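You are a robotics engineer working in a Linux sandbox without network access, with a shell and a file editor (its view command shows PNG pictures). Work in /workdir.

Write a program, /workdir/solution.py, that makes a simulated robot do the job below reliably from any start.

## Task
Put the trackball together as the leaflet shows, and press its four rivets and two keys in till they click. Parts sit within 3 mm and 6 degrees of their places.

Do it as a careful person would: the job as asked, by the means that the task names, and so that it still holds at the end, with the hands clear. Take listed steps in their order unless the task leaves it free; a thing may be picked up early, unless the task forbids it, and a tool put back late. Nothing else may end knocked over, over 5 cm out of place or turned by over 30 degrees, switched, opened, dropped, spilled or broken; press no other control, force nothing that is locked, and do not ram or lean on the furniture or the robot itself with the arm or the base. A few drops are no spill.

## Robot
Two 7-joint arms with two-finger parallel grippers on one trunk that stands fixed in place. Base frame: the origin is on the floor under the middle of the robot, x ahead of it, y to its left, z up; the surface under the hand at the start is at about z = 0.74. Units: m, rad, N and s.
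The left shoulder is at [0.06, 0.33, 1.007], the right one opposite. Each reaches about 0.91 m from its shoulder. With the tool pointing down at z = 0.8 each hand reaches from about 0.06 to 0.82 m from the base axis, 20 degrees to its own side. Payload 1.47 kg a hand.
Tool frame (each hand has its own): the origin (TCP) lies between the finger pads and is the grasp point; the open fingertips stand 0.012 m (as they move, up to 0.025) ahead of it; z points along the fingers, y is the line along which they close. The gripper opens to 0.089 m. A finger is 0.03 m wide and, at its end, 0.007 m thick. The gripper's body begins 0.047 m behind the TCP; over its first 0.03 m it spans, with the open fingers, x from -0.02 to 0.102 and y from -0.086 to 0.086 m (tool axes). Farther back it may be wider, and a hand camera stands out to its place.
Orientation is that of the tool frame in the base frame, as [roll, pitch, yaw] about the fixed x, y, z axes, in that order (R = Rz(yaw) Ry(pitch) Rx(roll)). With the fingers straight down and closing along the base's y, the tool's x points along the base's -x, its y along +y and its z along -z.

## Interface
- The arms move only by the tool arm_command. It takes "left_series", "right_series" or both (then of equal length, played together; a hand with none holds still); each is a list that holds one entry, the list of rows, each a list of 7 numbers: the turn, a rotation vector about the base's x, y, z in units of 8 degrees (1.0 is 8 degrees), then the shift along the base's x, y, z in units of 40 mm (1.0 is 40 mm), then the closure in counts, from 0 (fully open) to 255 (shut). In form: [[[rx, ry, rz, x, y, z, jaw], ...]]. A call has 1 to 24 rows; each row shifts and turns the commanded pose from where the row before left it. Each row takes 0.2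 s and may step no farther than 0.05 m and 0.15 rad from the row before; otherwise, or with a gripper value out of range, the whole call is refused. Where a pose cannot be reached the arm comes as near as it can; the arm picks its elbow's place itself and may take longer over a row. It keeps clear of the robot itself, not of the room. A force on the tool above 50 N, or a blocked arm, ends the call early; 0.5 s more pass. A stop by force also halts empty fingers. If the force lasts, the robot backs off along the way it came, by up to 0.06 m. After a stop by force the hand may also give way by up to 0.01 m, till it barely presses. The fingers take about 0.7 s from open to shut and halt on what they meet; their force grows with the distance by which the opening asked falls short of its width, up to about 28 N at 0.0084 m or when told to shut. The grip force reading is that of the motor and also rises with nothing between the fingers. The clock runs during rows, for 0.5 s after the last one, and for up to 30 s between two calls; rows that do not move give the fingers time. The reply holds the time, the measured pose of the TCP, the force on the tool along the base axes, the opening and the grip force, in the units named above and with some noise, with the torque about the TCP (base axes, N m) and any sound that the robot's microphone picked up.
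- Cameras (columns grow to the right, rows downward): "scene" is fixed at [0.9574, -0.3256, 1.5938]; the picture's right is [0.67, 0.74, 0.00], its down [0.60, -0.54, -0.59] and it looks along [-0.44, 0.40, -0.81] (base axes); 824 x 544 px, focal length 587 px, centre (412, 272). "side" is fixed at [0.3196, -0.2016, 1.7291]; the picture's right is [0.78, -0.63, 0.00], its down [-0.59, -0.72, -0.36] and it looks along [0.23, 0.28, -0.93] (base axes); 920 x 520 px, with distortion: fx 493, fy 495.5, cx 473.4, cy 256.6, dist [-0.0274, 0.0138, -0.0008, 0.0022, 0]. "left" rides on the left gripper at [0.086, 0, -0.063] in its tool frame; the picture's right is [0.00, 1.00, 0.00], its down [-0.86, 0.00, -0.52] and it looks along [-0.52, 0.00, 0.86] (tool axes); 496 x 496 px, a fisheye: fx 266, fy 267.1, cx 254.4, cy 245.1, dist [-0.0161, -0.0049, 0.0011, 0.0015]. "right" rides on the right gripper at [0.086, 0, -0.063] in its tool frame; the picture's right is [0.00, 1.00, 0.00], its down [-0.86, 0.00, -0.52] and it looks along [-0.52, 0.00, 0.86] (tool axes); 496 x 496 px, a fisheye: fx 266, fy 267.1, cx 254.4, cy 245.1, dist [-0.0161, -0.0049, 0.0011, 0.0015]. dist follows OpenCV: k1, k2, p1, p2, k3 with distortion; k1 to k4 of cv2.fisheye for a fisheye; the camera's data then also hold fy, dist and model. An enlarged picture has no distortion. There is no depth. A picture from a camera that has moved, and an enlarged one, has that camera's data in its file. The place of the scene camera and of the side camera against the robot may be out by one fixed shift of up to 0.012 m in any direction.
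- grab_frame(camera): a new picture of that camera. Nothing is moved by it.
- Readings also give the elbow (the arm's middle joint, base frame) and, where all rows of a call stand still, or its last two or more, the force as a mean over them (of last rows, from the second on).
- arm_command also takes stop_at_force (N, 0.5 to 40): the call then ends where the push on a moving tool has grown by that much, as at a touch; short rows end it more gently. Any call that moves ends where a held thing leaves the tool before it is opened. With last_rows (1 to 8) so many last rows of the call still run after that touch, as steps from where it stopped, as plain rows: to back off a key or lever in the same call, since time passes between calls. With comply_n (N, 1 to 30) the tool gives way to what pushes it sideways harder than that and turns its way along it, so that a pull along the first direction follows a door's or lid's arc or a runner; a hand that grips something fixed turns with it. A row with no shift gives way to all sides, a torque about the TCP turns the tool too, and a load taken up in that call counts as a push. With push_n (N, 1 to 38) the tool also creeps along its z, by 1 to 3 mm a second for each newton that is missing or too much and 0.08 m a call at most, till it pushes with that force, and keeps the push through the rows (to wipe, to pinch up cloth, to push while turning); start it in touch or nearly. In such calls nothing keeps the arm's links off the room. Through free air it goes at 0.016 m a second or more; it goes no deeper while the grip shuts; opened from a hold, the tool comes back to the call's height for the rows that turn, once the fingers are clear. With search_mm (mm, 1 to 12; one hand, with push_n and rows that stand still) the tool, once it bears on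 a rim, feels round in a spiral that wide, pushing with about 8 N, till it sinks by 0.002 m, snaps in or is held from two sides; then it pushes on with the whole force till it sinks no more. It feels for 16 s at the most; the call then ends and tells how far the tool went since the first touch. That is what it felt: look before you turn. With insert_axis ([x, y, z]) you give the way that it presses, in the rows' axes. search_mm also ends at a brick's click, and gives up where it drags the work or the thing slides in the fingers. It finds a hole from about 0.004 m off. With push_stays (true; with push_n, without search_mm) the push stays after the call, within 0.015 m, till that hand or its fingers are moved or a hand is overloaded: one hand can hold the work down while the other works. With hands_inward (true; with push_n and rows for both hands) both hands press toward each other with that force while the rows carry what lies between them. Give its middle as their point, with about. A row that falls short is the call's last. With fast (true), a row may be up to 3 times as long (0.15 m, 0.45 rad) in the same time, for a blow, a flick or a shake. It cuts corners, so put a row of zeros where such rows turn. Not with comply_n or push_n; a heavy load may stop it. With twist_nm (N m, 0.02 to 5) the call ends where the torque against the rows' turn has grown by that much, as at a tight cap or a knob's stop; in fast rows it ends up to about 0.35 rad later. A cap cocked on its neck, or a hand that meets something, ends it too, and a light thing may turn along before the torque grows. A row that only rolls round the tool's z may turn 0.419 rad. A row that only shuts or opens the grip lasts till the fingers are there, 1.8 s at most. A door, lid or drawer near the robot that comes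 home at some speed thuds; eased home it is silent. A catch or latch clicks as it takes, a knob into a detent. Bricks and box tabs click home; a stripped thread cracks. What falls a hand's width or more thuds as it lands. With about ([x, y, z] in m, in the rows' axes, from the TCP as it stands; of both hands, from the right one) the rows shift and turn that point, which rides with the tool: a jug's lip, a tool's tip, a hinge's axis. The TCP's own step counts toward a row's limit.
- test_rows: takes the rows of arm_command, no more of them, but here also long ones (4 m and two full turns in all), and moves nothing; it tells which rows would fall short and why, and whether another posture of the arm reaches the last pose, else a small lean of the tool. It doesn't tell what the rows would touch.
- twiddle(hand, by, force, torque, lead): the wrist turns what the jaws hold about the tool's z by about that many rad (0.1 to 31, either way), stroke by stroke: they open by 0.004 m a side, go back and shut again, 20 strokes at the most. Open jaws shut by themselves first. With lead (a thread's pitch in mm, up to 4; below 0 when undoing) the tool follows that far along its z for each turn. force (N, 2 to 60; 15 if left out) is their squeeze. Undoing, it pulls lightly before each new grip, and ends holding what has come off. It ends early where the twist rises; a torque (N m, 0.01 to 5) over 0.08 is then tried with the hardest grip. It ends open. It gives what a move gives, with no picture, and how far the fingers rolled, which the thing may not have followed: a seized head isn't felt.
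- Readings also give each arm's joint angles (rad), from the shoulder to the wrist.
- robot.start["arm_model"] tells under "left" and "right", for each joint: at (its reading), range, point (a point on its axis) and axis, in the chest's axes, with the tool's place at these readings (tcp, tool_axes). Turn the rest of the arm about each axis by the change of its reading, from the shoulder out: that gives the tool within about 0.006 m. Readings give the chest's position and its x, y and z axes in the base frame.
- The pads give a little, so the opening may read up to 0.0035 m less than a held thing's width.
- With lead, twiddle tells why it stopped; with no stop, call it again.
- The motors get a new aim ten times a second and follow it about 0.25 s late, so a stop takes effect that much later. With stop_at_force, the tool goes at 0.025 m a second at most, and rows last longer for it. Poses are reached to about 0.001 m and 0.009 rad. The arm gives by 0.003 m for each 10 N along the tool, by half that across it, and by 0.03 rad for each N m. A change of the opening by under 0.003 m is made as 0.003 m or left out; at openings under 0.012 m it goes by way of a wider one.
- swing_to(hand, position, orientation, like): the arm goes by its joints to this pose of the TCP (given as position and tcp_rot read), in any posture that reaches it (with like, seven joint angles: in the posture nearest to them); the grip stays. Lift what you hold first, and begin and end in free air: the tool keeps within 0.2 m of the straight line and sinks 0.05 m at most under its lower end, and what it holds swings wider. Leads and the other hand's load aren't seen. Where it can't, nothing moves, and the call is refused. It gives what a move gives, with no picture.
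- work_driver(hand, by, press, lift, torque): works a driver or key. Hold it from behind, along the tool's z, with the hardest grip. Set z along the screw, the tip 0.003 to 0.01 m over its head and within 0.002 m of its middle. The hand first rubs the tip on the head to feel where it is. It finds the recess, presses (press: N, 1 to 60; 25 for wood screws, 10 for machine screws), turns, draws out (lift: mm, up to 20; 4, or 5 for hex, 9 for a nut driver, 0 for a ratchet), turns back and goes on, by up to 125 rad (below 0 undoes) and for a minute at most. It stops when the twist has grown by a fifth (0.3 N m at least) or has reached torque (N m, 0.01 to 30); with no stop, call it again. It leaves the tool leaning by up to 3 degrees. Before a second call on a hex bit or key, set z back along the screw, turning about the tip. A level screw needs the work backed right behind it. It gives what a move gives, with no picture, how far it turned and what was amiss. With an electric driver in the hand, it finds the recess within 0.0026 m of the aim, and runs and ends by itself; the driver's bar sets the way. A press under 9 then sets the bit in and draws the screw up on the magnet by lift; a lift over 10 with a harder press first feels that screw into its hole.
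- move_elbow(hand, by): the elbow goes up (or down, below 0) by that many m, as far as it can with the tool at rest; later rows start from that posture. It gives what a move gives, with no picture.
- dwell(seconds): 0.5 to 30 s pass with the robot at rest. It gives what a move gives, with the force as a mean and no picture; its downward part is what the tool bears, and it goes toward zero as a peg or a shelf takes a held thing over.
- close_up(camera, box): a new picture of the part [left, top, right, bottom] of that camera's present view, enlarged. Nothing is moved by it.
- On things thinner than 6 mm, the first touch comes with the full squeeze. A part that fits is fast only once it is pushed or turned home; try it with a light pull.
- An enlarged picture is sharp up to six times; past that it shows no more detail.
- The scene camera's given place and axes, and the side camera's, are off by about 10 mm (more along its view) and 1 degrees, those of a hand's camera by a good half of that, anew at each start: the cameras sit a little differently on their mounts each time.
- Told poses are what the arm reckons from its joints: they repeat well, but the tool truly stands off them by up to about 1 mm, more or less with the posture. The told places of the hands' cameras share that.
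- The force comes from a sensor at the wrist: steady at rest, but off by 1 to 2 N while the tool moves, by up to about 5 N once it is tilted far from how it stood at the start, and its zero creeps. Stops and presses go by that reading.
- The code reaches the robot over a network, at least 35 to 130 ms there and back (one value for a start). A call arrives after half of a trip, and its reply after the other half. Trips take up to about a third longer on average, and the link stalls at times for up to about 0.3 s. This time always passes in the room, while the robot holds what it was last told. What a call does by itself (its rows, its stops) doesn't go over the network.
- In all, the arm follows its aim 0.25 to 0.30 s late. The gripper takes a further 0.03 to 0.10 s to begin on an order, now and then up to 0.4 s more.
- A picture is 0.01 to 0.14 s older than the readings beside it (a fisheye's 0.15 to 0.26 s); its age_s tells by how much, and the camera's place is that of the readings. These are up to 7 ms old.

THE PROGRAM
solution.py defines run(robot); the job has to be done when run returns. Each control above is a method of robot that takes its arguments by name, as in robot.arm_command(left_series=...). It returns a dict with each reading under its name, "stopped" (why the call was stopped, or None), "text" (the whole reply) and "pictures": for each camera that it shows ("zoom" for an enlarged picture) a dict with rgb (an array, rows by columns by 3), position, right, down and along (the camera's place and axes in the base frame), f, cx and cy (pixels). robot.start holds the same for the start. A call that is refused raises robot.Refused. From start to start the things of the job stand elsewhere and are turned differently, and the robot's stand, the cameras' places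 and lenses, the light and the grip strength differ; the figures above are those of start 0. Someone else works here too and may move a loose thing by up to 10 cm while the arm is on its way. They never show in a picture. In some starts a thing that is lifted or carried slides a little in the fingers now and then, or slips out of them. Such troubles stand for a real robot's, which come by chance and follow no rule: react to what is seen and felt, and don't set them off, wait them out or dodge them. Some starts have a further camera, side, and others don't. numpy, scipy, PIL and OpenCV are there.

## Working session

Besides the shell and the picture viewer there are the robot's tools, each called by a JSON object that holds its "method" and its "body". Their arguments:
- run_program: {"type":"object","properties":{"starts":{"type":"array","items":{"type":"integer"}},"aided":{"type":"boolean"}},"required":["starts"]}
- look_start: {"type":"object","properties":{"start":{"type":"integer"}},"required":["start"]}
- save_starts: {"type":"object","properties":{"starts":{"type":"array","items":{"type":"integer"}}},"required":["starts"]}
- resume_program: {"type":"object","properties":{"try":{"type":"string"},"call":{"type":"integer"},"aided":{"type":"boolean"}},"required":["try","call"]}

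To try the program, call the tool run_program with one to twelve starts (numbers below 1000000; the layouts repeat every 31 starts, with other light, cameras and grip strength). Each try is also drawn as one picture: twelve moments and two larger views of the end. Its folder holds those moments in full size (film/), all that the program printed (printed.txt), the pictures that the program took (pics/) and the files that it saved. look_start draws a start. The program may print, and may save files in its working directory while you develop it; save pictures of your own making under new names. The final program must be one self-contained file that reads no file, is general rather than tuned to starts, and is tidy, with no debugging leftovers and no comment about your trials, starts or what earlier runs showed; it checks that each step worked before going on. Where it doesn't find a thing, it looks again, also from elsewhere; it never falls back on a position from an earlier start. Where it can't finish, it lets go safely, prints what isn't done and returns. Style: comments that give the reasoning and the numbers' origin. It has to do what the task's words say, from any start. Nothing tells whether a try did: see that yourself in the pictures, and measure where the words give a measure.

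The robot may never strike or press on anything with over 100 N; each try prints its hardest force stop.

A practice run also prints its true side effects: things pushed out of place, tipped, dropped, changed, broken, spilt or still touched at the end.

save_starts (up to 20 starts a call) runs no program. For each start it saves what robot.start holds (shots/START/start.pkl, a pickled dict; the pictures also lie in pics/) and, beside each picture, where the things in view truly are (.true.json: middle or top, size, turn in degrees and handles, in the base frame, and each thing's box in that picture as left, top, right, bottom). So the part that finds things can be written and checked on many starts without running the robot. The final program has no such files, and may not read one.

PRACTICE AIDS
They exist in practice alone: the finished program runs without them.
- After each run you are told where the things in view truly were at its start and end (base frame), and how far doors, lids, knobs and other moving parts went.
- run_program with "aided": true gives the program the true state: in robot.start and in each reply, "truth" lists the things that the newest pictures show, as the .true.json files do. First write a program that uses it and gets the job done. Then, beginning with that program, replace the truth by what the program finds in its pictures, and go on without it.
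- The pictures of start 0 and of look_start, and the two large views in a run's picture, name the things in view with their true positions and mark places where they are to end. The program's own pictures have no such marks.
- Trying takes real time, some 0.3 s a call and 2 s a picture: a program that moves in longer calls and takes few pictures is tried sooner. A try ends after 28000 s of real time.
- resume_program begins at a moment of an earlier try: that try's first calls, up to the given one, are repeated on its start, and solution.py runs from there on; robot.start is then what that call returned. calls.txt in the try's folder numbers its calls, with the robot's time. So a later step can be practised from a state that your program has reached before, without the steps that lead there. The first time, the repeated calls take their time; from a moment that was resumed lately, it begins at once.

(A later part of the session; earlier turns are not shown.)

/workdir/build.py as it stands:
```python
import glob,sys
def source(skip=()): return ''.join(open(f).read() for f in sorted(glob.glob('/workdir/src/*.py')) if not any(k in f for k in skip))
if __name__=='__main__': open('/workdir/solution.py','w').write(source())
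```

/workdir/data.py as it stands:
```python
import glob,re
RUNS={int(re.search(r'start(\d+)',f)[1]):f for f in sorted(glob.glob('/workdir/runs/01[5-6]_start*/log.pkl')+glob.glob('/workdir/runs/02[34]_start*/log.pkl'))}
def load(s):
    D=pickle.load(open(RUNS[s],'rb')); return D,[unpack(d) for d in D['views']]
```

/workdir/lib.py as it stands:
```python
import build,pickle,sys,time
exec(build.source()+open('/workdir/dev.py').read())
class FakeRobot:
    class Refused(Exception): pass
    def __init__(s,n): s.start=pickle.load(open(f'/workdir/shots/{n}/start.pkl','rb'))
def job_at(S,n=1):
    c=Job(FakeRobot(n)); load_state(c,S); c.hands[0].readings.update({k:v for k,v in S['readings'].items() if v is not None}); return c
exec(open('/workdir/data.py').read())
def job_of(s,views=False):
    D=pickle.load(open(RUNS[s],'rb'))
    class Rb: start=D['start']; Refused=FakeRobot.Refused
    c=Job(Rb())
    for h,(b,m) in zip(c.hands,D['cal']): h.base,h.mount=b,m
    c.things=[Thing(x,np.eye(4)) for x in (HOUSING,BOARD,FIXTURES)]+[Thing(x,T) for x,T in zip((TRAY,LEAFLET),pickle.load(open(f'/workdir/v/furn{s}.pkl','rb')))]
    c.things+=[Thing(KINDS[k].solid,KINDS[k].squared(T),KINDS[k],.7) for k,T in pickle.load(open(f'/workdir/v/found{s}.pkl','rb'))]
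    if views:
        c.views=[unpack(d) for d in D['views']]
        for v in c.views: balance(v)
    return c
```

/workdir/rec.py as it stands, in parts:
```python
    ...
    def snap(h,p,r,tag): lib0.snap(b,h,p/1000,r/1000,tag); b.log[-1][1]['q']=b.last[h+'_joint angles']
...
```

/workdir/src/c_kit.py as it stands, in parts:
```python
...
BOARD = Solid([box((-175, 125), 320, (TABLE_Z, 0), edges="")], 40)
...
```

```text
truly, at the start (base frame, m): encoder roller middle [0.55, 0.264, 0.756], turned 104.0 degrees; encoder roller middle [0.486, -0.008, 0.756], turned 172.0 degrees; idler roller middle [0.614, 0.277, 0.748], turned 152.0 degrees; optical sensor middle [0.54, 0.169, 0.766], turned 60.0 degrees; optical sensor middle [0.738, 0.101, 0.766], turned -13.0 degrees; click switch middle [0.803, 0.087, 0.75], turned -89.0 degrees; click switch middle [0.468, 0.057, 0.75], turned 105.0 degrees; yellow ball middle [0.547, -0.092, 0.779], turned -100.0 degrees; trackball cover middle [0.7, -0.265, 0.766], turned -90.0 degrees; push rivet middle [0.588, -0.421, 0.745], turned 110.0 degrees; push rivet middle [0.583, -0.166, 0.757], turned 10.0 degrees; push rivet middle [0.665, -0.386, 0.75], turned -89.0 degrees; push rivet middle [0.54, -0.397, 0.746], turned 19.0 degrees; click key middle [0.554, -0.208, 0.76], turned -7.0 degrees; click key middle [0.541, -0.265, 0.76], turned -18.0 degrees; trackball kit board middle [0.645, -0.06, 0.752], turned -90.0 degrees
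truly, at the end (base frame, m): encoder roller middle [0.674, -0.034, 0.774], turned -179.0 degrees; encoder roller middle [0.707, -0.067, 0.774], turned -90.0 degrees; idler roller middle [0.657, -0.085, 0.774], turned 135.0 degrees; optical sensor middle [0.723, -0.087, 0.773], turned -91.0 degrees; optical sensor middle [0.655, -0.019, 0.773], turned -1.0 degrees; click switch middle [0.619, -0.03, 0.78], turned -89.0 degrees; click switch middle [0.619, -0.089, 0.78], turned 90.0 degrees; yellow ball middle [0.678, -0.064, 0.792], turned 52.0 degrees; trackball cover middle [0.67, -0.06, 0.79], turned -90.0 degrees; push rivet middle [0.609, -0.123, 0.804], turned -124.0 degrees; push rivet middle [0.731, -0.122, 0.804], turned -169.0 degrees; push rivet middle [0.73, 0.004, 0.804], turned 24.0 degrees; push rivet middle [0.608, 0.003, 0.804], turned 57.0 degrees; click key middle [0.619, -0.03, 0.805], turned 90.0 degrees; click key middle [0.619, -0.09, 0.805], turned 90.0 degrees
 rivet: the rivet cannot be gripped where it seems to lie.
  stock 4 gone [] new riv[21,101,6]0.80/72
== 12 rivet t 2738 call 1886 cpu 267 MB 592
  took rivet [20.9, 100.7, 6.3] left 14.0 gap 14.1 lean 12 cost 4.1 match 0.89 of 0.8 off [0.0, -0.1, -0.2] pic 85 
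    REFUSED the left hand's swing_to was refused: it found no way there; nothing moved
  held [-0.2, 1.2, -0.1, 0.1, 4.6, 0.1] 0.65 pic 86
    [1908] search it sank and bears again, or is held from two sides; the commanded pose tip [66.5, 60.3, 69.6] gap 14.1
  feel True off [-1.1, 0.3, -4.1] part at [59.7, 63.5, 56.6] lean 55
  audit 8:0.91/0.8,0.5,0 9:0.85/0.4,0.2,1 10:0.79/0.3,0.6,1 11:0.72/0.2,0.1,1 12:0.61/0.6,1.5,0 pic 87
== 12 rivet 9 t 2799 call 1921 cpu 271 MB 592
  audit 8:0.89/0.2,0.1,0 9:0.85/0.5,0.2,1 10:0.78/1.2,0.7,7 11:0.77/0.1,0.0,1 12:0.60/0.5,1.1,0 pic 88
    [1938] HEARD snap tip [74.5, 55.2, 69.7]
== 13 key t 2837 call 1939 cpu 273 MB 592
  took key [-129.1, -205.1, 9.7] right 28 gap 28.2 lean 1 cost 1.8 match 0.8 of 0.69 off [0.1, 0.9, -0.1] pic 89 
  held [-0.3, -0.6, 0.7, 0.1, -0.9, -0.3] 0.75 pic 90
    [1959] 4.0 FORCE tip [-50.2, -38.2, 66.4] gap 28.2
    [1960] search it sank and bears again, or is held from two sides; the commanded pose tip [-50.6, -38.0, 56.8] gap 28.2
  feel True off [-0.6, 0.4, -3.5] part at [-51.5, -29.9, 56.2] lean 1
  audit 8:0.89/0.8,0.0,0 9:0.86/0.8,-0.2,1 10:0.75/2.0,0.6,8 11:0.75/0.6,0.2,0 12:0.59/1.6,0.6,6 13:0.74/0.3,2.1,0 pic 91
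== 14 key t 2896 call 1973 cpu 278 MB 592
  took key [-116.1, -148.1, 9.8] right 28 gap 28.2 lean 0 cost 1.8 match 0.8 of 0.69 off [0.4, 0.7, -0.3] pic 92 
  held [0.1, -1.7, 0.9, 0.0, -0.6, -0.4] 0.76 pic 93
    [1990] 4.0 FORCE tip [-49.7, 18.0, 66.5] gap 28.2
    [1991] search it sank and bears again, or is held from two sides; the commanded pose tip [-50.9, 16.2, 57.0] gap 28.2
  feel True off [-0.7, -1.9, -3.8] part at [-51.9, 28.7, 56.1] lean 1
  audit 8:0.88/0.3,0.1,0 9:0.84/0.7,-0.1,1 10:0.76/1.1,0.6,9 11:0.76/0.4,0.1,0 12:0.60/0.9,0.7,8 13:0.73/0.3,2.3,0 14:0.74/0.4,2.1,1 pic 94
== 13 key 0 t 2945 call 2004 cpu 282 MB 592
    [2009] HEARD snap tip [-49.9, -29.9, 64.9]
== 14 key 0 t 2958 call 2010 cpu 283 MB 592
    [2016] HEARD snap tip [-50.9, 29.7, 64.9]
    [2016] 22 FORCE tip [-50.9, 29.7, 64.9] gap 0.0
  audit 8:0.90/0.4,0.4,0 9:0.84/0.2,0.0,1 10:0.85/0.7,0.7,2 11:0.71/0.3,0.1,1 12:0.59/0.2,0.4,1 13:0.74/0.0,1.1,1 14:0.75/0.0,1.2,0 pic 95
The trackball is together, and its rivets and keys have clicked.

start 42: the program ran to its end; ended at 2578 s after 1834 calls; force stops 0; side effects: tb rivet1 on the floor; picture: runs/026_start42/film.png
truly, at the start (base frame, m): encoder roller middle [0.808, 0.22, 0.751], turned -16.0 degrees; encoder roller middle [0.519, 0.27, 0.755], turned -42.0 degrees; idler roller middle [0.612, 0.213, 0.758], turned 94.0 degrees; optical sensor middle [0.477, 0.063, 0.766], turned 2.0 degrees; optical sensor middle [0.465, 0.126, 0.766], turned -85.0 degrees; click switch middle [0.582, 0.25, 0.76], turned 112.0 degrees; click switch middle [0.756, 0.263, 0.75], turned -52.0 degrees; yellow ball middle [0.56, 0.132, 0.779], turned 3.0 degrees; trackball cover middle [0.65, -0.265, 0.766], turned -90.0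 degrees; push rivet middle [0.532, -0.175, 0.757], turned -92.0 degrees; push rivet middle [0.693, -0.168, 0.757], turned -112.0 degrees; push rivet middle [0.48, -0.38, 0.757], turned -26.0 degrees; push rivet middle [0.493, -0.147, 0.757], turned -98.0 degrees; click key middle [0.591, -0.387, 0.757], turned -37.0 degrees; click key middle [0.478, -0.212, 0.76], turned 36.0 degrees; trackball housing middle [0.62, -0.06, 0.777], turned -90.0 degrees
truly, at the end (base frame, m): encoder roller middle [0.624, -0.034, 0.774], turned -180.0 degrees; encoder roller middle [0.657, -0.067, 0.774], turned -91.0 degrees; idler roller middle [0.607, -0.084, 0.774], turned -45.0 degrees; optical sensor middle [0.673, -0.087, 0.773], turned -89.0 degrees; optical sensor middle [0.606, -0.019, 0.773], turned 0.0 degrees; click switch middle [0.569, -0.09, 0.78], turned 90.0 degrees; click switch middle [0.569, -0.029, 0.78], turned 90.0 degrees; yellow ball middle [0.628, -0.064, 0.792], turned 109.0 degrees; trackball cover middle [0.62, -0.059, 0.79], turned -90.0 degrees; push rivet middle [0.559, 0.003, 0.805], turned 142.0 degrees; push rivet middle [0.057, -0.393, 0.007], turned -51.0 degrees; push rivet middle [0.559, -0.122, 0.805], turned -123.0 degrees; push rivet middle [0.537, -0.113, 0.761], turned -145.0 degrees; click key middle [0.591, -0.388, 0.757], turned -37.0 degrees; click key middle [0.478, -0.212, 0.76], turned 36.0 degrees
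ng_to was refused: it found no way there; nothing moved
    REFUSED the right hand's swing_to was refused: it found no way there; nothing moved
  laid down [-143.3, -29.5, 6.9] lean 60 the right hand's swing_to was refused: it found no way there; nothing moved
Step 12, put in the rivet: the right hand's swing_to was refused: it found no way there; nothing moved.
    [1531] 4.0 FORCE tip [-90.4, -54.4, 11.2] gap 5.9
  laid down [-82.6, -54.7, 11.8] lean 31 
  stock 4 gone [] new riv[-81,-54,11]0.58/179
  stock 8 gone [] new 
== 11 rivet t 2287 call 1617 cpu 523 MB 543
  took rivet [-81.5, -54.2, 11.4] right 5.9 gap 5.9 lean 30 cost 9.2 match 0.86 of 0.58 off [0.2, -0.5, 0.4] pic 51 
    REFUSED the right hand's swing_to was refused: it found no way there; nothing moved
    REFUSED the right hand's swing_to was refused: it found no way there; nothing moved
  laid down [-143.3, -29.5, 6.9] lean 60 the right hand's swing_to was refused: it found no way there; nothing moved
Step 12, put in the rivet: the right hand's swing_to was refused: it found no way there; nothing moved.
    [1635] 4.0 FORCE tip [-88.8, -54.5, 12.2] gap 5.9
  laid down [-81.5, -54.2, 11.2] lean 30 
  stock 4 gone [] new riv[-82,-55,12]0.57/179
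  stock 8 gone [] new riv[65,284,8]0.45/87
== 11 rivet t 2415 call 1721 cpu 558 MB 543
  took rivet [65.2, 284.2, 8.5] right 14.0 gap 18.8 lean 67 cost 13.8 match 0.33 of 0.45 off [-0.7, -0.7, -0.4] pic 52 the rivet is not where it was
Step 12, put in the rivet: the rivet is not where it was.
  stock 4 gone [] new 
  stock 8 gone [] new 
== 11 rivet t 2523 call 1812 cpu 583 MB 543
  took rivet [-81.6, -54.5, 11.6] right 5.9 gap 5.9 lean 31 cost 9.9 match 0.85 of 0.57 off [0.1, -0.5, 0.1] pic 53 
    REFUSED the right hand's swing_to was refused: it found no way there; nothing moved
    REFUSED the right hand's swing_to was refused: it found no way there; nothing moved
  laid down [-143.3, -29.5, 6.9] lean 60 the right hand's swing_to was refused: it found no way there; nothing moved
Step 12, put in the rivet: the right hand's swing_to was refused: it found no way there; nothing moved.
    [1830] 4.0 FORCE tip [-89.8, -54.1, 12.0] gap 5.9
  laid down [-81.6, -54.5, 11.4] lean 31 
Not done: put in the rivet (step 12); put in the rivet (step 13); press the rivet (step 10); press the rivet (step 11); press the rivet (step 12); press the rivet (step 13); put in the key (step 14); put in the key (step 15); press the key (step 14); press the key (step 15).
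```

```bash
cd /workdir
for s in 31 32 33 34 35 36 37 38 39 40 41 42; do echo "--- $s: $(grep -c REFUSED runs/026_start$s/printed.txt) refusals"; grep "^Step" runs/026_start$s/printed.txt | cut -c1-95 | sed 's/put in the //; s/Step //' | uniq -c | head -9; done
```

```text
--- 31: 4 refusals
      1 5, sensor: the sensor would not go in as it was held.
      2 13, rivet: the left hand's swing_to was refused: it found no way there; nothing
--- 32: 21 refusals
      1 4, sensor: the sensor is not rightly in the fingers.
      1 5, sensor: the sensor would not go in as it was held.
      4 5, sensor: the left hand's swing_to was refused: it found no way there; nothing
      1 7, switch: the left arm was stopped: stopped (left hand): the held thing left t
      1 7, switch: the switch would not go in as it was held.
      1 7, switch: the right hand's swing_to was refused: it found no way there; nothin
      1 7, switch: the switch would not go in as it was held.
      1 7, switch: the right hand's swing_to was refused: it found no way there; nothin
      2 7, switch: the switch would not go in as it was held.
--- 33: 0 refusals
      1 10, rivet: the right arm was stopped: stopped (right hand): the arm was blocked
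      1 12, rivet: the rivet is not where it was.
      1 12, press the rivet: the rivet did not click.
      1 13, press the rivet: the rivet did not click.
--- 34: 1 refusals
      1 11, rivet: not in its place: cover.
      2 9, cover: the cover would not go in as it was held.
      1 9, cover: no cover is to be seen.
      3 9, cover: the cover would not go in as it was held.
      1 9, cover: not in its place: cover.
      1 9, cover: the cover would not go in as it was held.
      3 9, cover: no cover is to be seen.
--- 35: 3 refusals
      1 2, encoder: the encoder is not rightly in the fingers.
      1 3, idler: the idler is not rightly in the fingers.
      1 7, switch: the left arm was stopped: stopped (left hand): the held thing left t
      1 7, switch: the switch would not go in as it was held.
      1 7, switch: the left hand's swing_to was refused: it found no way there; nothing
      1 11, rivet: not in its place: cover.
      1 9, cover: the cover would not go in as it was held.
     10 9, cover: no cover is to be seen.
--- 36: 26 refusals
      1 3, idler: the idler is not where it was.
      2 10, rivet: the right hand's swing_to was refused: it found no way there; nothin
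      1 10, rivet: the left hand's swing_to was refused: it found no way there; nothing
      9 10, rivet: the right hand's swing_to was refused: it found no way there; nothin
--- 37: 2 refusals
      1 3, idler: the idler is not rightly in the fingers.
      1 4, sensor: the sensor would not go in as it was held.
      1 9, cover: the cover is not where it was.
      1 13, rivet: not in its place: cover.
      1 9, cover: the cover would not go in as it was held.
      1 9, cover: no cover is to be seen.
      1 12, press the rivet: the rivet did not click.
      1 13, press the rivet: the rivet did not click.
      1 15, press the key: not in its place: cover.
--- 38: 2 refusals
      1 3, idler: the idler would not go in as it was held.
      1 7, switch: the switch would not go in as it was held.
      1 11, rivet: the rivet is not rightly in the fingers.
      1 12, rivet: not in its place: rivet.
      1 13, rivet: the left hand's swing_to was refused: it found no way there; nothing
      3 12, press the rivet: the rivet did not click.
      1 12, press the rivet: not in its place: rivet.
      1 12, press the rivet: the rivet did not click.
      1 12, press the rivet: not in its place: rivet.
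--- 39: 11 refusals
      1 2, encoder: not in its place: encoder.
      1 5, sensor: the right hand's swing_to was refused: it found no way there; nothin
      4 13, rivet: the left hand's swing_to was refused: it found no way there; nothing
      1 14, key: not in its place: cover.
      1 9, cover: the cover cannot be gripped where it seems to lie.
      2 9, cover: no cover is to be seen.
      2 9, cover: the cover cannot be gripped where it seems to lie.
      3 9, cover: no cover is to be seen.
      1 9, cover: the cover cannot be gripped where it seems to lie.
--- 40: 3 refusals
      1 7, switch: not in its place: switch.
      1 7, switch: the left hand's swing_to was refused: it found no way there; nothing
      1 10, rivet: not in its place: rivet.
      1 10, rivet: the rivet is not where it was.
      1 11, rivet: not in its place: cover.
      1 9, cover: not in its place: cover.
      2 9, cover: the cover would not go in as it was held.
      2 9, cover: not in its place: cover.
      1 9, cover: the cover would not go in as it was held.
--- 41: 14 refusals
      2 6, switch: the left hand's swing_to was refused: it found no way there; nothing
      1 6, switch: not in its place: switch.
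      1 9, cover: the cover is not rightly in the fingers.
      1 10, rivet: the right arm was stopped: stopped (right hand): the force on the to
      4 11, rivet: the right hand's swing_to was refused: it found no way there; nothin
      1 11, rivet: the rivet is not rightly in the fingers.
      2 11, rivet: the right arm was stopped: stopped (right hand): the arm was blocked
      1 11, rivet: the hand was stopped on its way down.
      1 11, rivet: the right arm was stopped: stopped (right hand): the arm was blocked
--- 42: 33 refusals
      1 3, idler: the idler is not rightly in the fingers.
      1 8, ball: not in its place: switch.
      9 11, rivet: the right hand's swing_to was refused: it found no way there; nothin
      1 12, rivet: the rivet is not rightly in the fingers.
      1 12, rivet: the right hand's swing_to was refused: it found no way there; nothin
      1 12, rivet: the right arm was stopped: stopped (right hand): the held thing left
      1 12, rivet: the right hand's swing_to was refused: it found no way there; nothin
      1 12, rivet: the rivet cannot be gripped where it seems to lie.
      4 12, rivet: the right hand's swing_to was refused: it found no way there; nothin
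```

```bash
cd /workdir && ls && wc -l src/*.py dev.py lib.py
```

```text
__pycache__
boot.pkl
build.py
cal0.py
cal14.npy
data.py
dev.py
dimfit.py
fith.py
fith2.py
fitp.py
full.py
hfit.pkl
hfit2.pkl
kin0.py
lib.py
lib0.py
mk.py
mont.py
pics
r1.py
r2.py
r3.py
r4.py
rec.py
runs
shots
show.sh
sim.py
solution.py
src
start0
summ.py
summ.txt
t1.py
t10.py
t11.py
t12.py
t13.py
t14.py
t15.py
t16.py
t17.py
t18.py
t2.py
t3.py
t4.py
t5.py
t6.py
t7.py
t8.py
t9.py
truth.py
v
   116 src/a_geom.py
   143 src/b_solid.py
   121 src/c_kit.py
    65 src/d_arm.py
   204 src/e_sight.py
   162 src/f_hand.py
   228 src/g_find.py
   317 src/h_plan.py
   164 src/k_cell.py
   149 src/m_work.py
   199 src/n_job.py
    20 src/p_run.py
   120 dev.py
    19 lib.py
  2027 total
```

```bash
cd /workdir && cat src/a_geom.py src/b_solid.py src/c_kit.py
```

```text
import contextlib
import copy
import functools
import itertools

import cv2
import numpy as np
from scipy.ndimage import map_coordinates
from scipy.optimize import least_squares
from scipy.spatial.transform import Rotation

# ----------------------------------------------------------------------------------------------
# Poses and solids. Lengths are millimetres and angles degrees, except at the robot's interface.
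# ----------------------------------------------------------------------------------------------

X, Y, Z = np.eye(3)
inv, norm = np.linalg.inv, np.linalg.norm


def pose(p=(0, 0, 0), R=np.eye(3)):
    T = np.eye(4)
    T[:3, :3], T[:3, 3] = R, p
    return T


def shift(x=0.0, y=0.0, z=0.0):
    return pose((x, y, z))


def turn(axis, degrees):
    return pose(R=cv2.Rodrigues(np.radians(degrees) * np.asarray(axis, float))[0])


def apply(T, points):
    """Points (..., 3) carried by one pose, or by a stack of poses (the stack's axis comes first)."""
    return points @ np.swapaxes(T[..., :3, :3], -1, -2) + (T[:3, 3] if T.ndim == 2 else T[..., None, :3, 3])


def nudge(T, step):
    """T shifted by step[:3] and turned about its own origin by step[3:] (rad), in the outer axes."""
    return pose(T[:3, 3] + step[:3], cv2.Rodrigues(np.array(step[3:], float))[0] @ T[:3, :3])


def gap_between(A, B):
    """The step that nudge() needs to bring A to B."""
    return np.r_[B[:3, 3] - A[:3, 3], Rotation.from_matrix(B[:3, :3] @ A[:3, :3].T).as_rotvec()]


def unit(v):
    return v / np.maximum(norm(v, axis=-1, keepdims=True), 1e-9)


def angle(a, b):
    return np.degrees(np.arccos(np.clip((unit(a) * unit(b)).sum(-1), -1, 1)))


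def spread(count):
    """Directions spread evenly over the sphere."""
    z = 1 - (2 * np.arange(count) + 1) / count
    around = np.arange(count) * np.pi * (3 - np.sqrt(5))
    return np.c_[np.sqrt(1 - z * z) * np.cos(around), np.sqrt(1 - z * z) * np.sin(around), z]


class Prism:
    """A box whose upright edges are rounded by r; with r at half its width it is a cylinder.
    `edges` names the edges worth looking for: t(op), b(ottom), s(ides). A hole is cut out of the
    prism before it; it is open at its top, and only that rim is looked for."""

    def __init__(self, T, half, r, colour, edges, hole=False):
        self.T, self.half, self.r = T, np.array(half, float), r
        self.colour, self.edges, self.hole = colour, edges, hole
        self.round = r >= max(half[:2]) - 1e-6

    def moved(self, T):
        return Prism(T @ self.T, self.half, self.r, self.colour, self.edges, self.hole)

    def rim(self, step):
        """Points round the cross-section, and the outward normals there."""
        points, normals = [], []
        core = self.half[:2] - self.r
        for k in range(4):
            n, t = turn(Z, 90 * k)[:2, :2].T
            length = abs(t @ core)
            count = max(int(round(2 * length / step)), 2) if length > 0.5 else 0
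            for s in (np.arange(count) + 0.5) / max(count, 1) * 2 - 1:
                points.append(n * (abs(n @ core) + self.r) + t * length * s)
                normals.append(n)
            count = max(int(round(1.57 * self.r / step)), 3) if self.r > 0 else 0
            for a in (np.arange(count) + 0.5) / max(count, 1) * np.pi / 2:
                normals.append(n * np.cos(a) + t * np.sin(a))
                points.append((n + t) * core + self.r * normals[-1])
        return np.pad(points, ((0, 0), (0, 1))), np.pad(normals, ((0, 0), (0, 1)))

    def corners(self):
        """Points whose convex hull is the cross-section."""
        around = np.arange(0.5, 4 if self.r == 0 else 24) * np.pi / (2 if self.r == 0 else 12)
        out = np.c_[np.cos(around), np.sin(around), 0 * around]
        return np.sign(out) * (self.half - self.r) + self.r * out

    def distance(self, points):
        local = (points - self.T[:3, 3]) @ self.T[:3, :3]
        q = np.abs(local) - self.half
        a, b = q[..., 0] + self.r, q[..., 1] + self.r
        flat = np.hypot(np.maximum(a, 0), np.maximum(b, 0)) + np.minimum(np.maximum(a, b), 0) - self.r
        up = -local[..., 2] - self.half[2] if self.hole else q[..., 2]
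        return np.hypot(np.maximum(flat, 0), np.maximum(up, 0)) + np.minimum(np.maximum(flat, up), 0)


def box(x, y, z, colour=None, edges="tbs", r=0.0, hole=False, at=np.eye(4)):
    """A prism over the ranges x, y, z; a single number stands for the range from minus to plus it."""
    low, high = np.array([(-v, v) if np.isscalar(v) else sorted(v) for v in (x, y, z)], float).T
    return Prism(at @ pose((low + high) / 2), (high - low) / 2, r, colour, "t" if hole and edges else edges, hole)


def rod(r, z, colour=None, edges="tbs", hole=False, at=np.eye(4)):
    return box(r, r, z, colour, edges, r, hole, at)


class Solid:
    """Prisms that make up one thing, with sample points on its edges (every `step` mm) and faces."""

    def __init__(self, prisms, step=2.0):
        self.prisms, self.step = prisms, step
        self.bodies = []
        for prism in prisms:
            if prism.hole:
                self.bodies[-1][1].append(prism)
            else:
                self.bodies.append((prism, []))
        self.frames = np.array([b.T for b, _ in self.bodies])
        self.halves = np.array([b.half for b, _ in self.bodies])
        self.rounds = np.array([b.round for b, _ in self.bodies])
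        self.colours = np.array([COLOURS.index(b.colour) for b, _ in self.bodies])
        self.hulls = [apply(b.T, np.vstack([b.corners() + up * b.half[2] for up in (Z, -Z)])) for b, _ in self.bodies]
        self.hull = np.vstack(self.hulls)
        self.radius = norm(self.hull, axis=1).max()
        self.sample_edges()
        self.sample_faces()

    def distance(self, points):
        result = np.full(points.shape[:-1], np.inf)
        for body, holes in self.bodies:
            d = body.distance(points)
            for hole in holes:
                d = np.maximum(d, -hole.distance(points))
            result = np.minimum(result, d)
        return result

    def sample_edges(self):
        """Each edge point has the normals of the two faces that meet there, and its body's number."""
        rows, self.barrels = [np.zeros((0, 10))], []
        for k, (body, holes) in enumerate(self.bodies):
            for prism in [body] + holes:
                rim, out = prism.rim(self.step)
                count = max(int(round(2 * prism.half[2] / self.step)), 1)
                heights = ((np.arange(count) + 0.5) / count * 2 - 1)[:, None] * prism.half[2] * Z
                found = [(rim + up * prism.half[2], -out if prism.hole else out, up)
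                         for name, up in (("t", Z), ("b", -Z)) if name in prism.edges]
                if "s" in prism.edges and prism.r == 0:
                    found += [(heights + prism.half * (a, b, 0), a * X, b * Y) for a in (-1, 1) for b in (-1, 1)]
                elif "s" in prism.edges:
                    self.barrels.append((k, heights))
                for p, n1, n2 in found:
                    R, zero = prism.T[:3, :3].T, np.zeros_like(p)
                    rows.append(np.c_[apply(prism.T, p), (zero + n1) @ R, (zero + n2) @ R, zero[:, 0] + k])
        self.edge = np.vstack(rows)

    def sample_faces(self):
        rows = []
        for k, (body, _) in enumerate(self.bodies):
            cells = [((np.arange(n) + 0.5) / n * 2 - 1) * h
                     for h, n in zip(body.half, np.maximum(np.round(1.4 * body.half / self.step), 1))]
            rim, out = body.rim(1.4 * self.step)
            flat = np.array([(a, b, 0) for a in cells[0] for b in cells[1]])
            found = [(rim + h * Z, out) for h in cells[2]]
            found += [(flat + up * body.half[2], 0 * flat + up) for up in (Z, -Z)]
            for p, n in found:
                rows.append(np.c_[apply(body.T, p), n @ body.T[:3, :3].T, np.full(len(p), k)])
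        rows = np.vstack(rows)
        keep = (self.distance(rows[:, :3] + 0.3 * rows[:, 3:6]) > 0.1) & (self.distance(rows[:, :3]) < 0.05)
        self.face = rows[keep]

    def blocks(self, eye, points, own=None, grow=0.0):
        """Whether the lines of sight from the eye to the points pass through a body other than their own."""
        R = self.frames[:, :3, :3]
        start = np.einsum("ki,kij->kj", eye - self.frames[:, :3, 3], R)[:, None]
        ray = (points - eye) @ R + 1e-9
        half = self.halves[:, None] + grow
        a, b = (-half - start) / ray, (half - start) / ray
        enter, leave = np.minimum(a, b).max(2), np.maximum(a, b).min(2)
        if self.rounds.any():
            s, d, r = start[self.rounds, :, :2], ray[self.rounds, :, :2], half[self.rounds, :, 0]
            dd, sd = (d * d).sum(2), (s * d).sum(2)
            root = np.sqrt(np.maximum(sd * sd - dd * ((s * s).sum(2) - r * r), 0))
            enter[self.rounds] = np.maximum(enter[self.rounds], (-sd - root) / dd)
            leave[self.rounds] = np.minimum(leave[self.rounds], (-sd + root) / dd)
        hit = (enter < leave) & (leave > 0) & (enter < 1 - 0.05 / norm(points - eye, axis=1))
        if own is not None:
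            hit[own, np.arange(len(points))] = False
        return hit.any(0)

    def outline(self, eye):
        """The edge points seen from the eye, and the directions across the edges there."""
        p, n1, n2, own = self.edge[:, :3], self.edge[:, 3:6], self.edge[:, 6:9], self.edge[:, 9]
        sight = unit(eye - p)
        c1, c2 = (n1 * sight).sum(1), (n2 * sight).sum(1)
        across = unit(np.cross(np.cross(n1, n2), sight))
        across *= np.sign((across * (n1 + n2)).sum(1) + 1e-9)[:, None]
        # A face seen edge-on would give two edges in one place; its far edge is left out.
        rows = [np.c_[p, across, own][np.maximum(c1, c2) > 0.06]]
        for k, heights in self.barrels:
            body = self.bodies[k][0]
            local = (eye - body.T[:3, 3]) @ body.T[:3, :3]
            far = np.hypot(local[0], local[1])
            if far > 1.5 * body.r:
                for a in np.arctan2(local[1], local[0]) + np.array([-1, 1]) * np.arccos(body.r / far):
                    n = np.array([np.cos(a), np.sin(a), 0])
                    p = heights + np.sign(n) * (body.half - body.r) + n * body.r
                    rows.append(np.c_[apply(body.T, p), np.tile(np.r_[body.T[:3, :3] @ n, k], (len(p), 1))])
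        rows = np.vstack(rows)
        seen = ~self.blocks(eye, rows[:, :3], rows[:, 6].astype(int), -0.02)
        return rows[seen, :3], rows[seen, 3:6]

    def surface(self, eye):
        """The face points seen from the eye, with their colours and the share of the view that each takes."""
        p, n, own = self.face[:, :3], self.face[:, 3:6], self.face[:, 6].astype(int)
        facing = (n * unit(eye - p)).sum(1)
        p, own, facing = p[facing > 0.15], own[facing > 0.15], facing[facing > 0.15]
        seen = ~self.blocks(eye, p, own, -0.02)
        return p[seen], self.colours[own[seen]], facing[seen]


class Sphere:
    """A ball, with the same means as a Solid."""

    def __init__(self, radius, colour):
        self.radius, self.colours = radius, np.array([COLOURS.index(colour)])
        self.T, self.half, self.bodies = np.eye(4), np.full(3, radius), [(self, [])]
        self.face = np.c_[radius * spread(400), spread(400)]
        self.hull = self.face[:, :3]
        self.hulls = [self.hull]

    def distance(self, points):
        return norm(points, axis=-1) - self.radius

    def blocks(self, eye, points):
        ray = points - eye
        nearest = eye + ray * np.clip(-(ray @ eye) / (ray * ray).sum(1), 0, 1)[:, None]
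        return norm(nearest, axis=1) < self.radius

    def outline(self, eye):
        first = unit(np.cross(eye, [0.36, 0.48, 0.8]))
        around, rise = np.linspace(0, 2 * np.pi, 90, endpoint=False)[:, None], self.radius / norm(eye)
        out = (first * np.cos(around) + np.cross(unit(eye), first) * np.sin(around)) * np.sqrt(1 - rise ** 2) + rise * unit(eye)
        return self.radius * out, out

    def surface(self, eye):
        facing = self.face[:, 3:] @ unit(eye)
        return self.face[facing > 0.3, :3], np.repeat(self.colours, (facing > 0.3).sum()), facing[facing > 0.3]


# ----------------------------------------------------------------------------------------------
# The kit and the gripper. All sizes come from fitting these shapes to enlarged pictures from several
# sides. The kit's frame has its origin on the board under the middle of the housing, z up, with
# the switch sockets toward -x.
# ----------------------------------------------------------------------------------------------

COLOURS = [None, "black", "white", "steel", "orange", "green", "yellow", "blue", "grey", "red"]
BOARD_RGB = np.array([181.0, 160.0, 128.0])       # the board's colour when white is white
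TABLE_Z = -10.0                                   # the board is 10 mm thick
ALONG_X = turn(Y, 90)                             # lays a rod along x
POSTS = [shift(61 * a, 63 * b) for a in (-1, 1) for b in (-1, 1)]
SWITCH_SOCKETS = [shift(-51, 30 * b) for b in (-1, 1)]
SENSOR_SOCKETS = [shift(55, -27) @ turn(Z, 90), shift(-15, 43) @ turn(Z, 180)]     # +y faces the wheel
ENCODER_CRADLES = [shift(37, -4) @ turn(Z, -90), shift(8, 25) @ turn(Z, 180)]      # +x faces the sensor
IDLER_CRADLE = shift(-12.5, -24.5) @ turn(Z, -45)
BALL_XY, BALL_R = shift(8, -4), 28.5
FLOOR_Z, WALL_Z, COVER_HEIGHT = 7.6, 24.0, 33.0
COVER_Z = WALL_Z + COVER_HEIGHT


def cradle(at, base, colour):
    """Two seats for a roller's bearings, each a pedestal between two cheeks and an end wall."""
    prisms = []
    for a in (-1, 1):
        prisms += [box((17.5 * a, 20 * a), 10.7, (base, base + 12.5), colour, at=at),
                   box((11 * a, 17.5 * a), 8.5, (base, base + 8.4), colour, "t", at=at)]
        prisms += [box((11 * a, 17.5 * a), (8.5 * b, 10.7 * b), (base, base + 15.3), colour, at=at) for b in (-1, 1)]
    return prisms


def housing_shell():
    prisms = []
    for a in (-1, 1):
        prisms += [box((70 * a, 73 * a), 63, (0, WALL_Z), "white", "t"),
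                   box(61, (72 * a, 75 * a), (0, WALL_Z), "white", "t")]
    for at in POSTS:
        prisms += [rod(7.5, (FLOOR_Z, 54.25), "white", "ts", at=at), rod(3.3, (40, 54.25), hole=True, at=at)]
    return prisms


def housing_inside():
    prisms = [box(70, 72, (0, FLOOR_Z), "grey", "")]
    for at in SWITCH_SOCKETS:
        prisms += [box(8.5, 12.5, (FLOOR_Z, 26), "white", at=at), box(6.5, 10.5, (20, 26), hole=True, at=at)]
    for at in SENSOR_SOCKETS:
        prisms += [box(13.5, 7.5, (FLOOR_Z, 13), "white", at=at), box(11.5, 5.5, (FLOOR_Z, 13), hole=True, at=at)]
    for at in ENCODER_CRADLES + [IDLER_CRADLE]:
        prisms += cradle(at, FLOOR_Z, "white")
    return prisms


def roller():
    """A steel barrel with a bearing at each end; the bearings have red seals."""
    prisms = [rod(6, 12, "steel", "s", at=ALONG_X)]
    for a in (-1, 1):
        prisms += [rod(8, (12 * a, 17 * a), "steel", at=ALONG_X),
                   rod(6.4, (16.8 * a, 17.1 * a), "red", "t" if a > 0 else "b", at=ALONG_X)]
    return prisms


HOUSING = Solid(housing_shell() + housing_inside(), 2.5)
IDLER = Solid(roller(), 1.5)
ENCODER = Solid(roller() + [rod(1.5, (17, 22), "steel", "s", at=ALONG_X), rod(13, (22, 24), "black", at=ALONG_X)], 1.5)
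SENSOR = Solid([box(11, 5, (-16, -9), "black"), box(11, 0.8, (-9, 16), "green"),
                box(7.2, (-4.8, -0.8), (4.5, 14.5), "white")]
               + [box((2.4 * a, 4.9 * a), (0.8, 9), (-2, 6), "black") for a in (-1, 1)], 1.5)
SWITCH = Solid([box(10, 6, (-10, 6), "orange"), rod(2.6, (6, 10), "white")], 1.5)
KEY = Solid([box(14.5, 10.5, (-10, 3), "white"), box(18, 14, (3, 5), "white"),
             box(14, 10, (6.8, 10), "white", r=1.5)], 2.0)
RIVET = Solid([rod(7, (3.5, 11), "black"), rod(2.95, (-8.5, 3.5), "black", "s"),
               rod(1.5, (-11.5, -8.5), "black", "b")], 1.0)
COVER = Solid([box(73, 75, (0, COVER_HEIGHT), "blue", r=12), rod(27.5, (0, COVER_HEIGHT), hole=True, at=BALL_XY),
               box(70, 72, (3 - COVER_HEIGHT, 0), edges="", r=9, hole=True, at=turn(X, 180))]
              + [box(11.1, 15.1, (0, COVER_HEIGHT), hole=True, at=at) for at in SWITCH_SOCKETS]
              + [rod(3.2, (0, COVER_HEIGHT), hole=True, at=at) for at in POSTS], 3.0)

BALL = Sphere(BALL_R, "yellow")

# The leaflet's steps, in its order: each part's pose when it is in its place. A sensor's foot all but
# touches the wheel, so it goes a quarter of a millimetre toward the far side of its socket.
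STEPS = ([("encoder", at @ shift(z=24)) for at in ENCODER_CRADLES] + [("idler", IDLER_CRADLE @ shift(z=24))]
         + [("sensor", at @ shift(0, -0.25, FLOOR_Z + 16)) for at in SENSOR_SOCKETS]
         + [("switch", at @ turn(Z, 90) @ shift(z=30)) for at in SWITCH_SOCKETS]
         + [("ball", BALL_XY @ shift(z=42.7)), ("cover", shift(z=WALL_Z))]
         + [("rivet", at @ shift(z=COVER_Z - 3.5)) for at in POSTS]
         + [("key", at @ turn(Z, 90) @ shift(z=COVER_Z - 3)) for at in SWITCH_SOCKETS])

# The housing is fixed on a board, which also bears spare cradles, a ring and a rack for rivets.
BOARD = Solid([box((-175, 125), 320, (TABLE_Z, 0), edges="")], 40)
FIXTURES = Solid([prism for y in (126, 198, 270) for prism in cradle(shift(65, y) @ turn(Z, 90), 0, "grey")]
                 + [rod(18, (0, 5), "grey", at=shift(-55, 135)), rod(14, (0, 5), hole=True, at=shift(-55, 135)),
                    box((-91, -69), (-287, -123), (0, 9.3), "grey")]
                 + [rod(3.3, (0, 9.3), hole=True, at=shift(-80, -139 - 44 * k)) for k in range(4)], 2.0)
# Beside the board stand a tray and the leaflet, an A3 sheet that leans back by 30 degrees.
TRAY = Solid([box(90, 90, (0, 44), "grey", "ts", r=13)], 5)
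LEAFLET = Solid([box((0, 3), 210, (0, 297), "white", "bs", at=turn(Y, 30))], 8)

PAD_HALF, PAD_LENGTH, PAD_CORNER = 15.5, 38.0, 4.0


def tip_of(gap):
    """How far the fingertips stand ahead of the TCP: they swing on 55 mm links, from 12 mm when
    open to 25 mm at an opening of 17.9 mm."""
    return np.sqrt(55.0 ** 2 - (gap / 2 - 8.93) ** 2) - 30.04


def fingers(gap):
    """The last 9 mm of a finger are the pad alone, 7 mm thick; behind that it is 13 mm."""
    tip, prisms = tip_of(gap), []
    for b in (-1, 1):
        upright = shift(0, b * (gap / 2 + 3.5), tip - PAD_LENGTH / 2) @ turn(X, -90)
        prisms += [box(PAD_HALF, PAD_LENGTH / 2, 3.5, "black", r=PAD_CORNER, at=upright),
                   box(10, (b * (gap / 2 + 7), b * (gap / 2 + 13)), (tip - PAD_LENGTH, tip - 9), "black", "")]
    return prisms


@functools.cache
def finger_solid(gap):
    return Solid(fingers(gap), 3.0)
```

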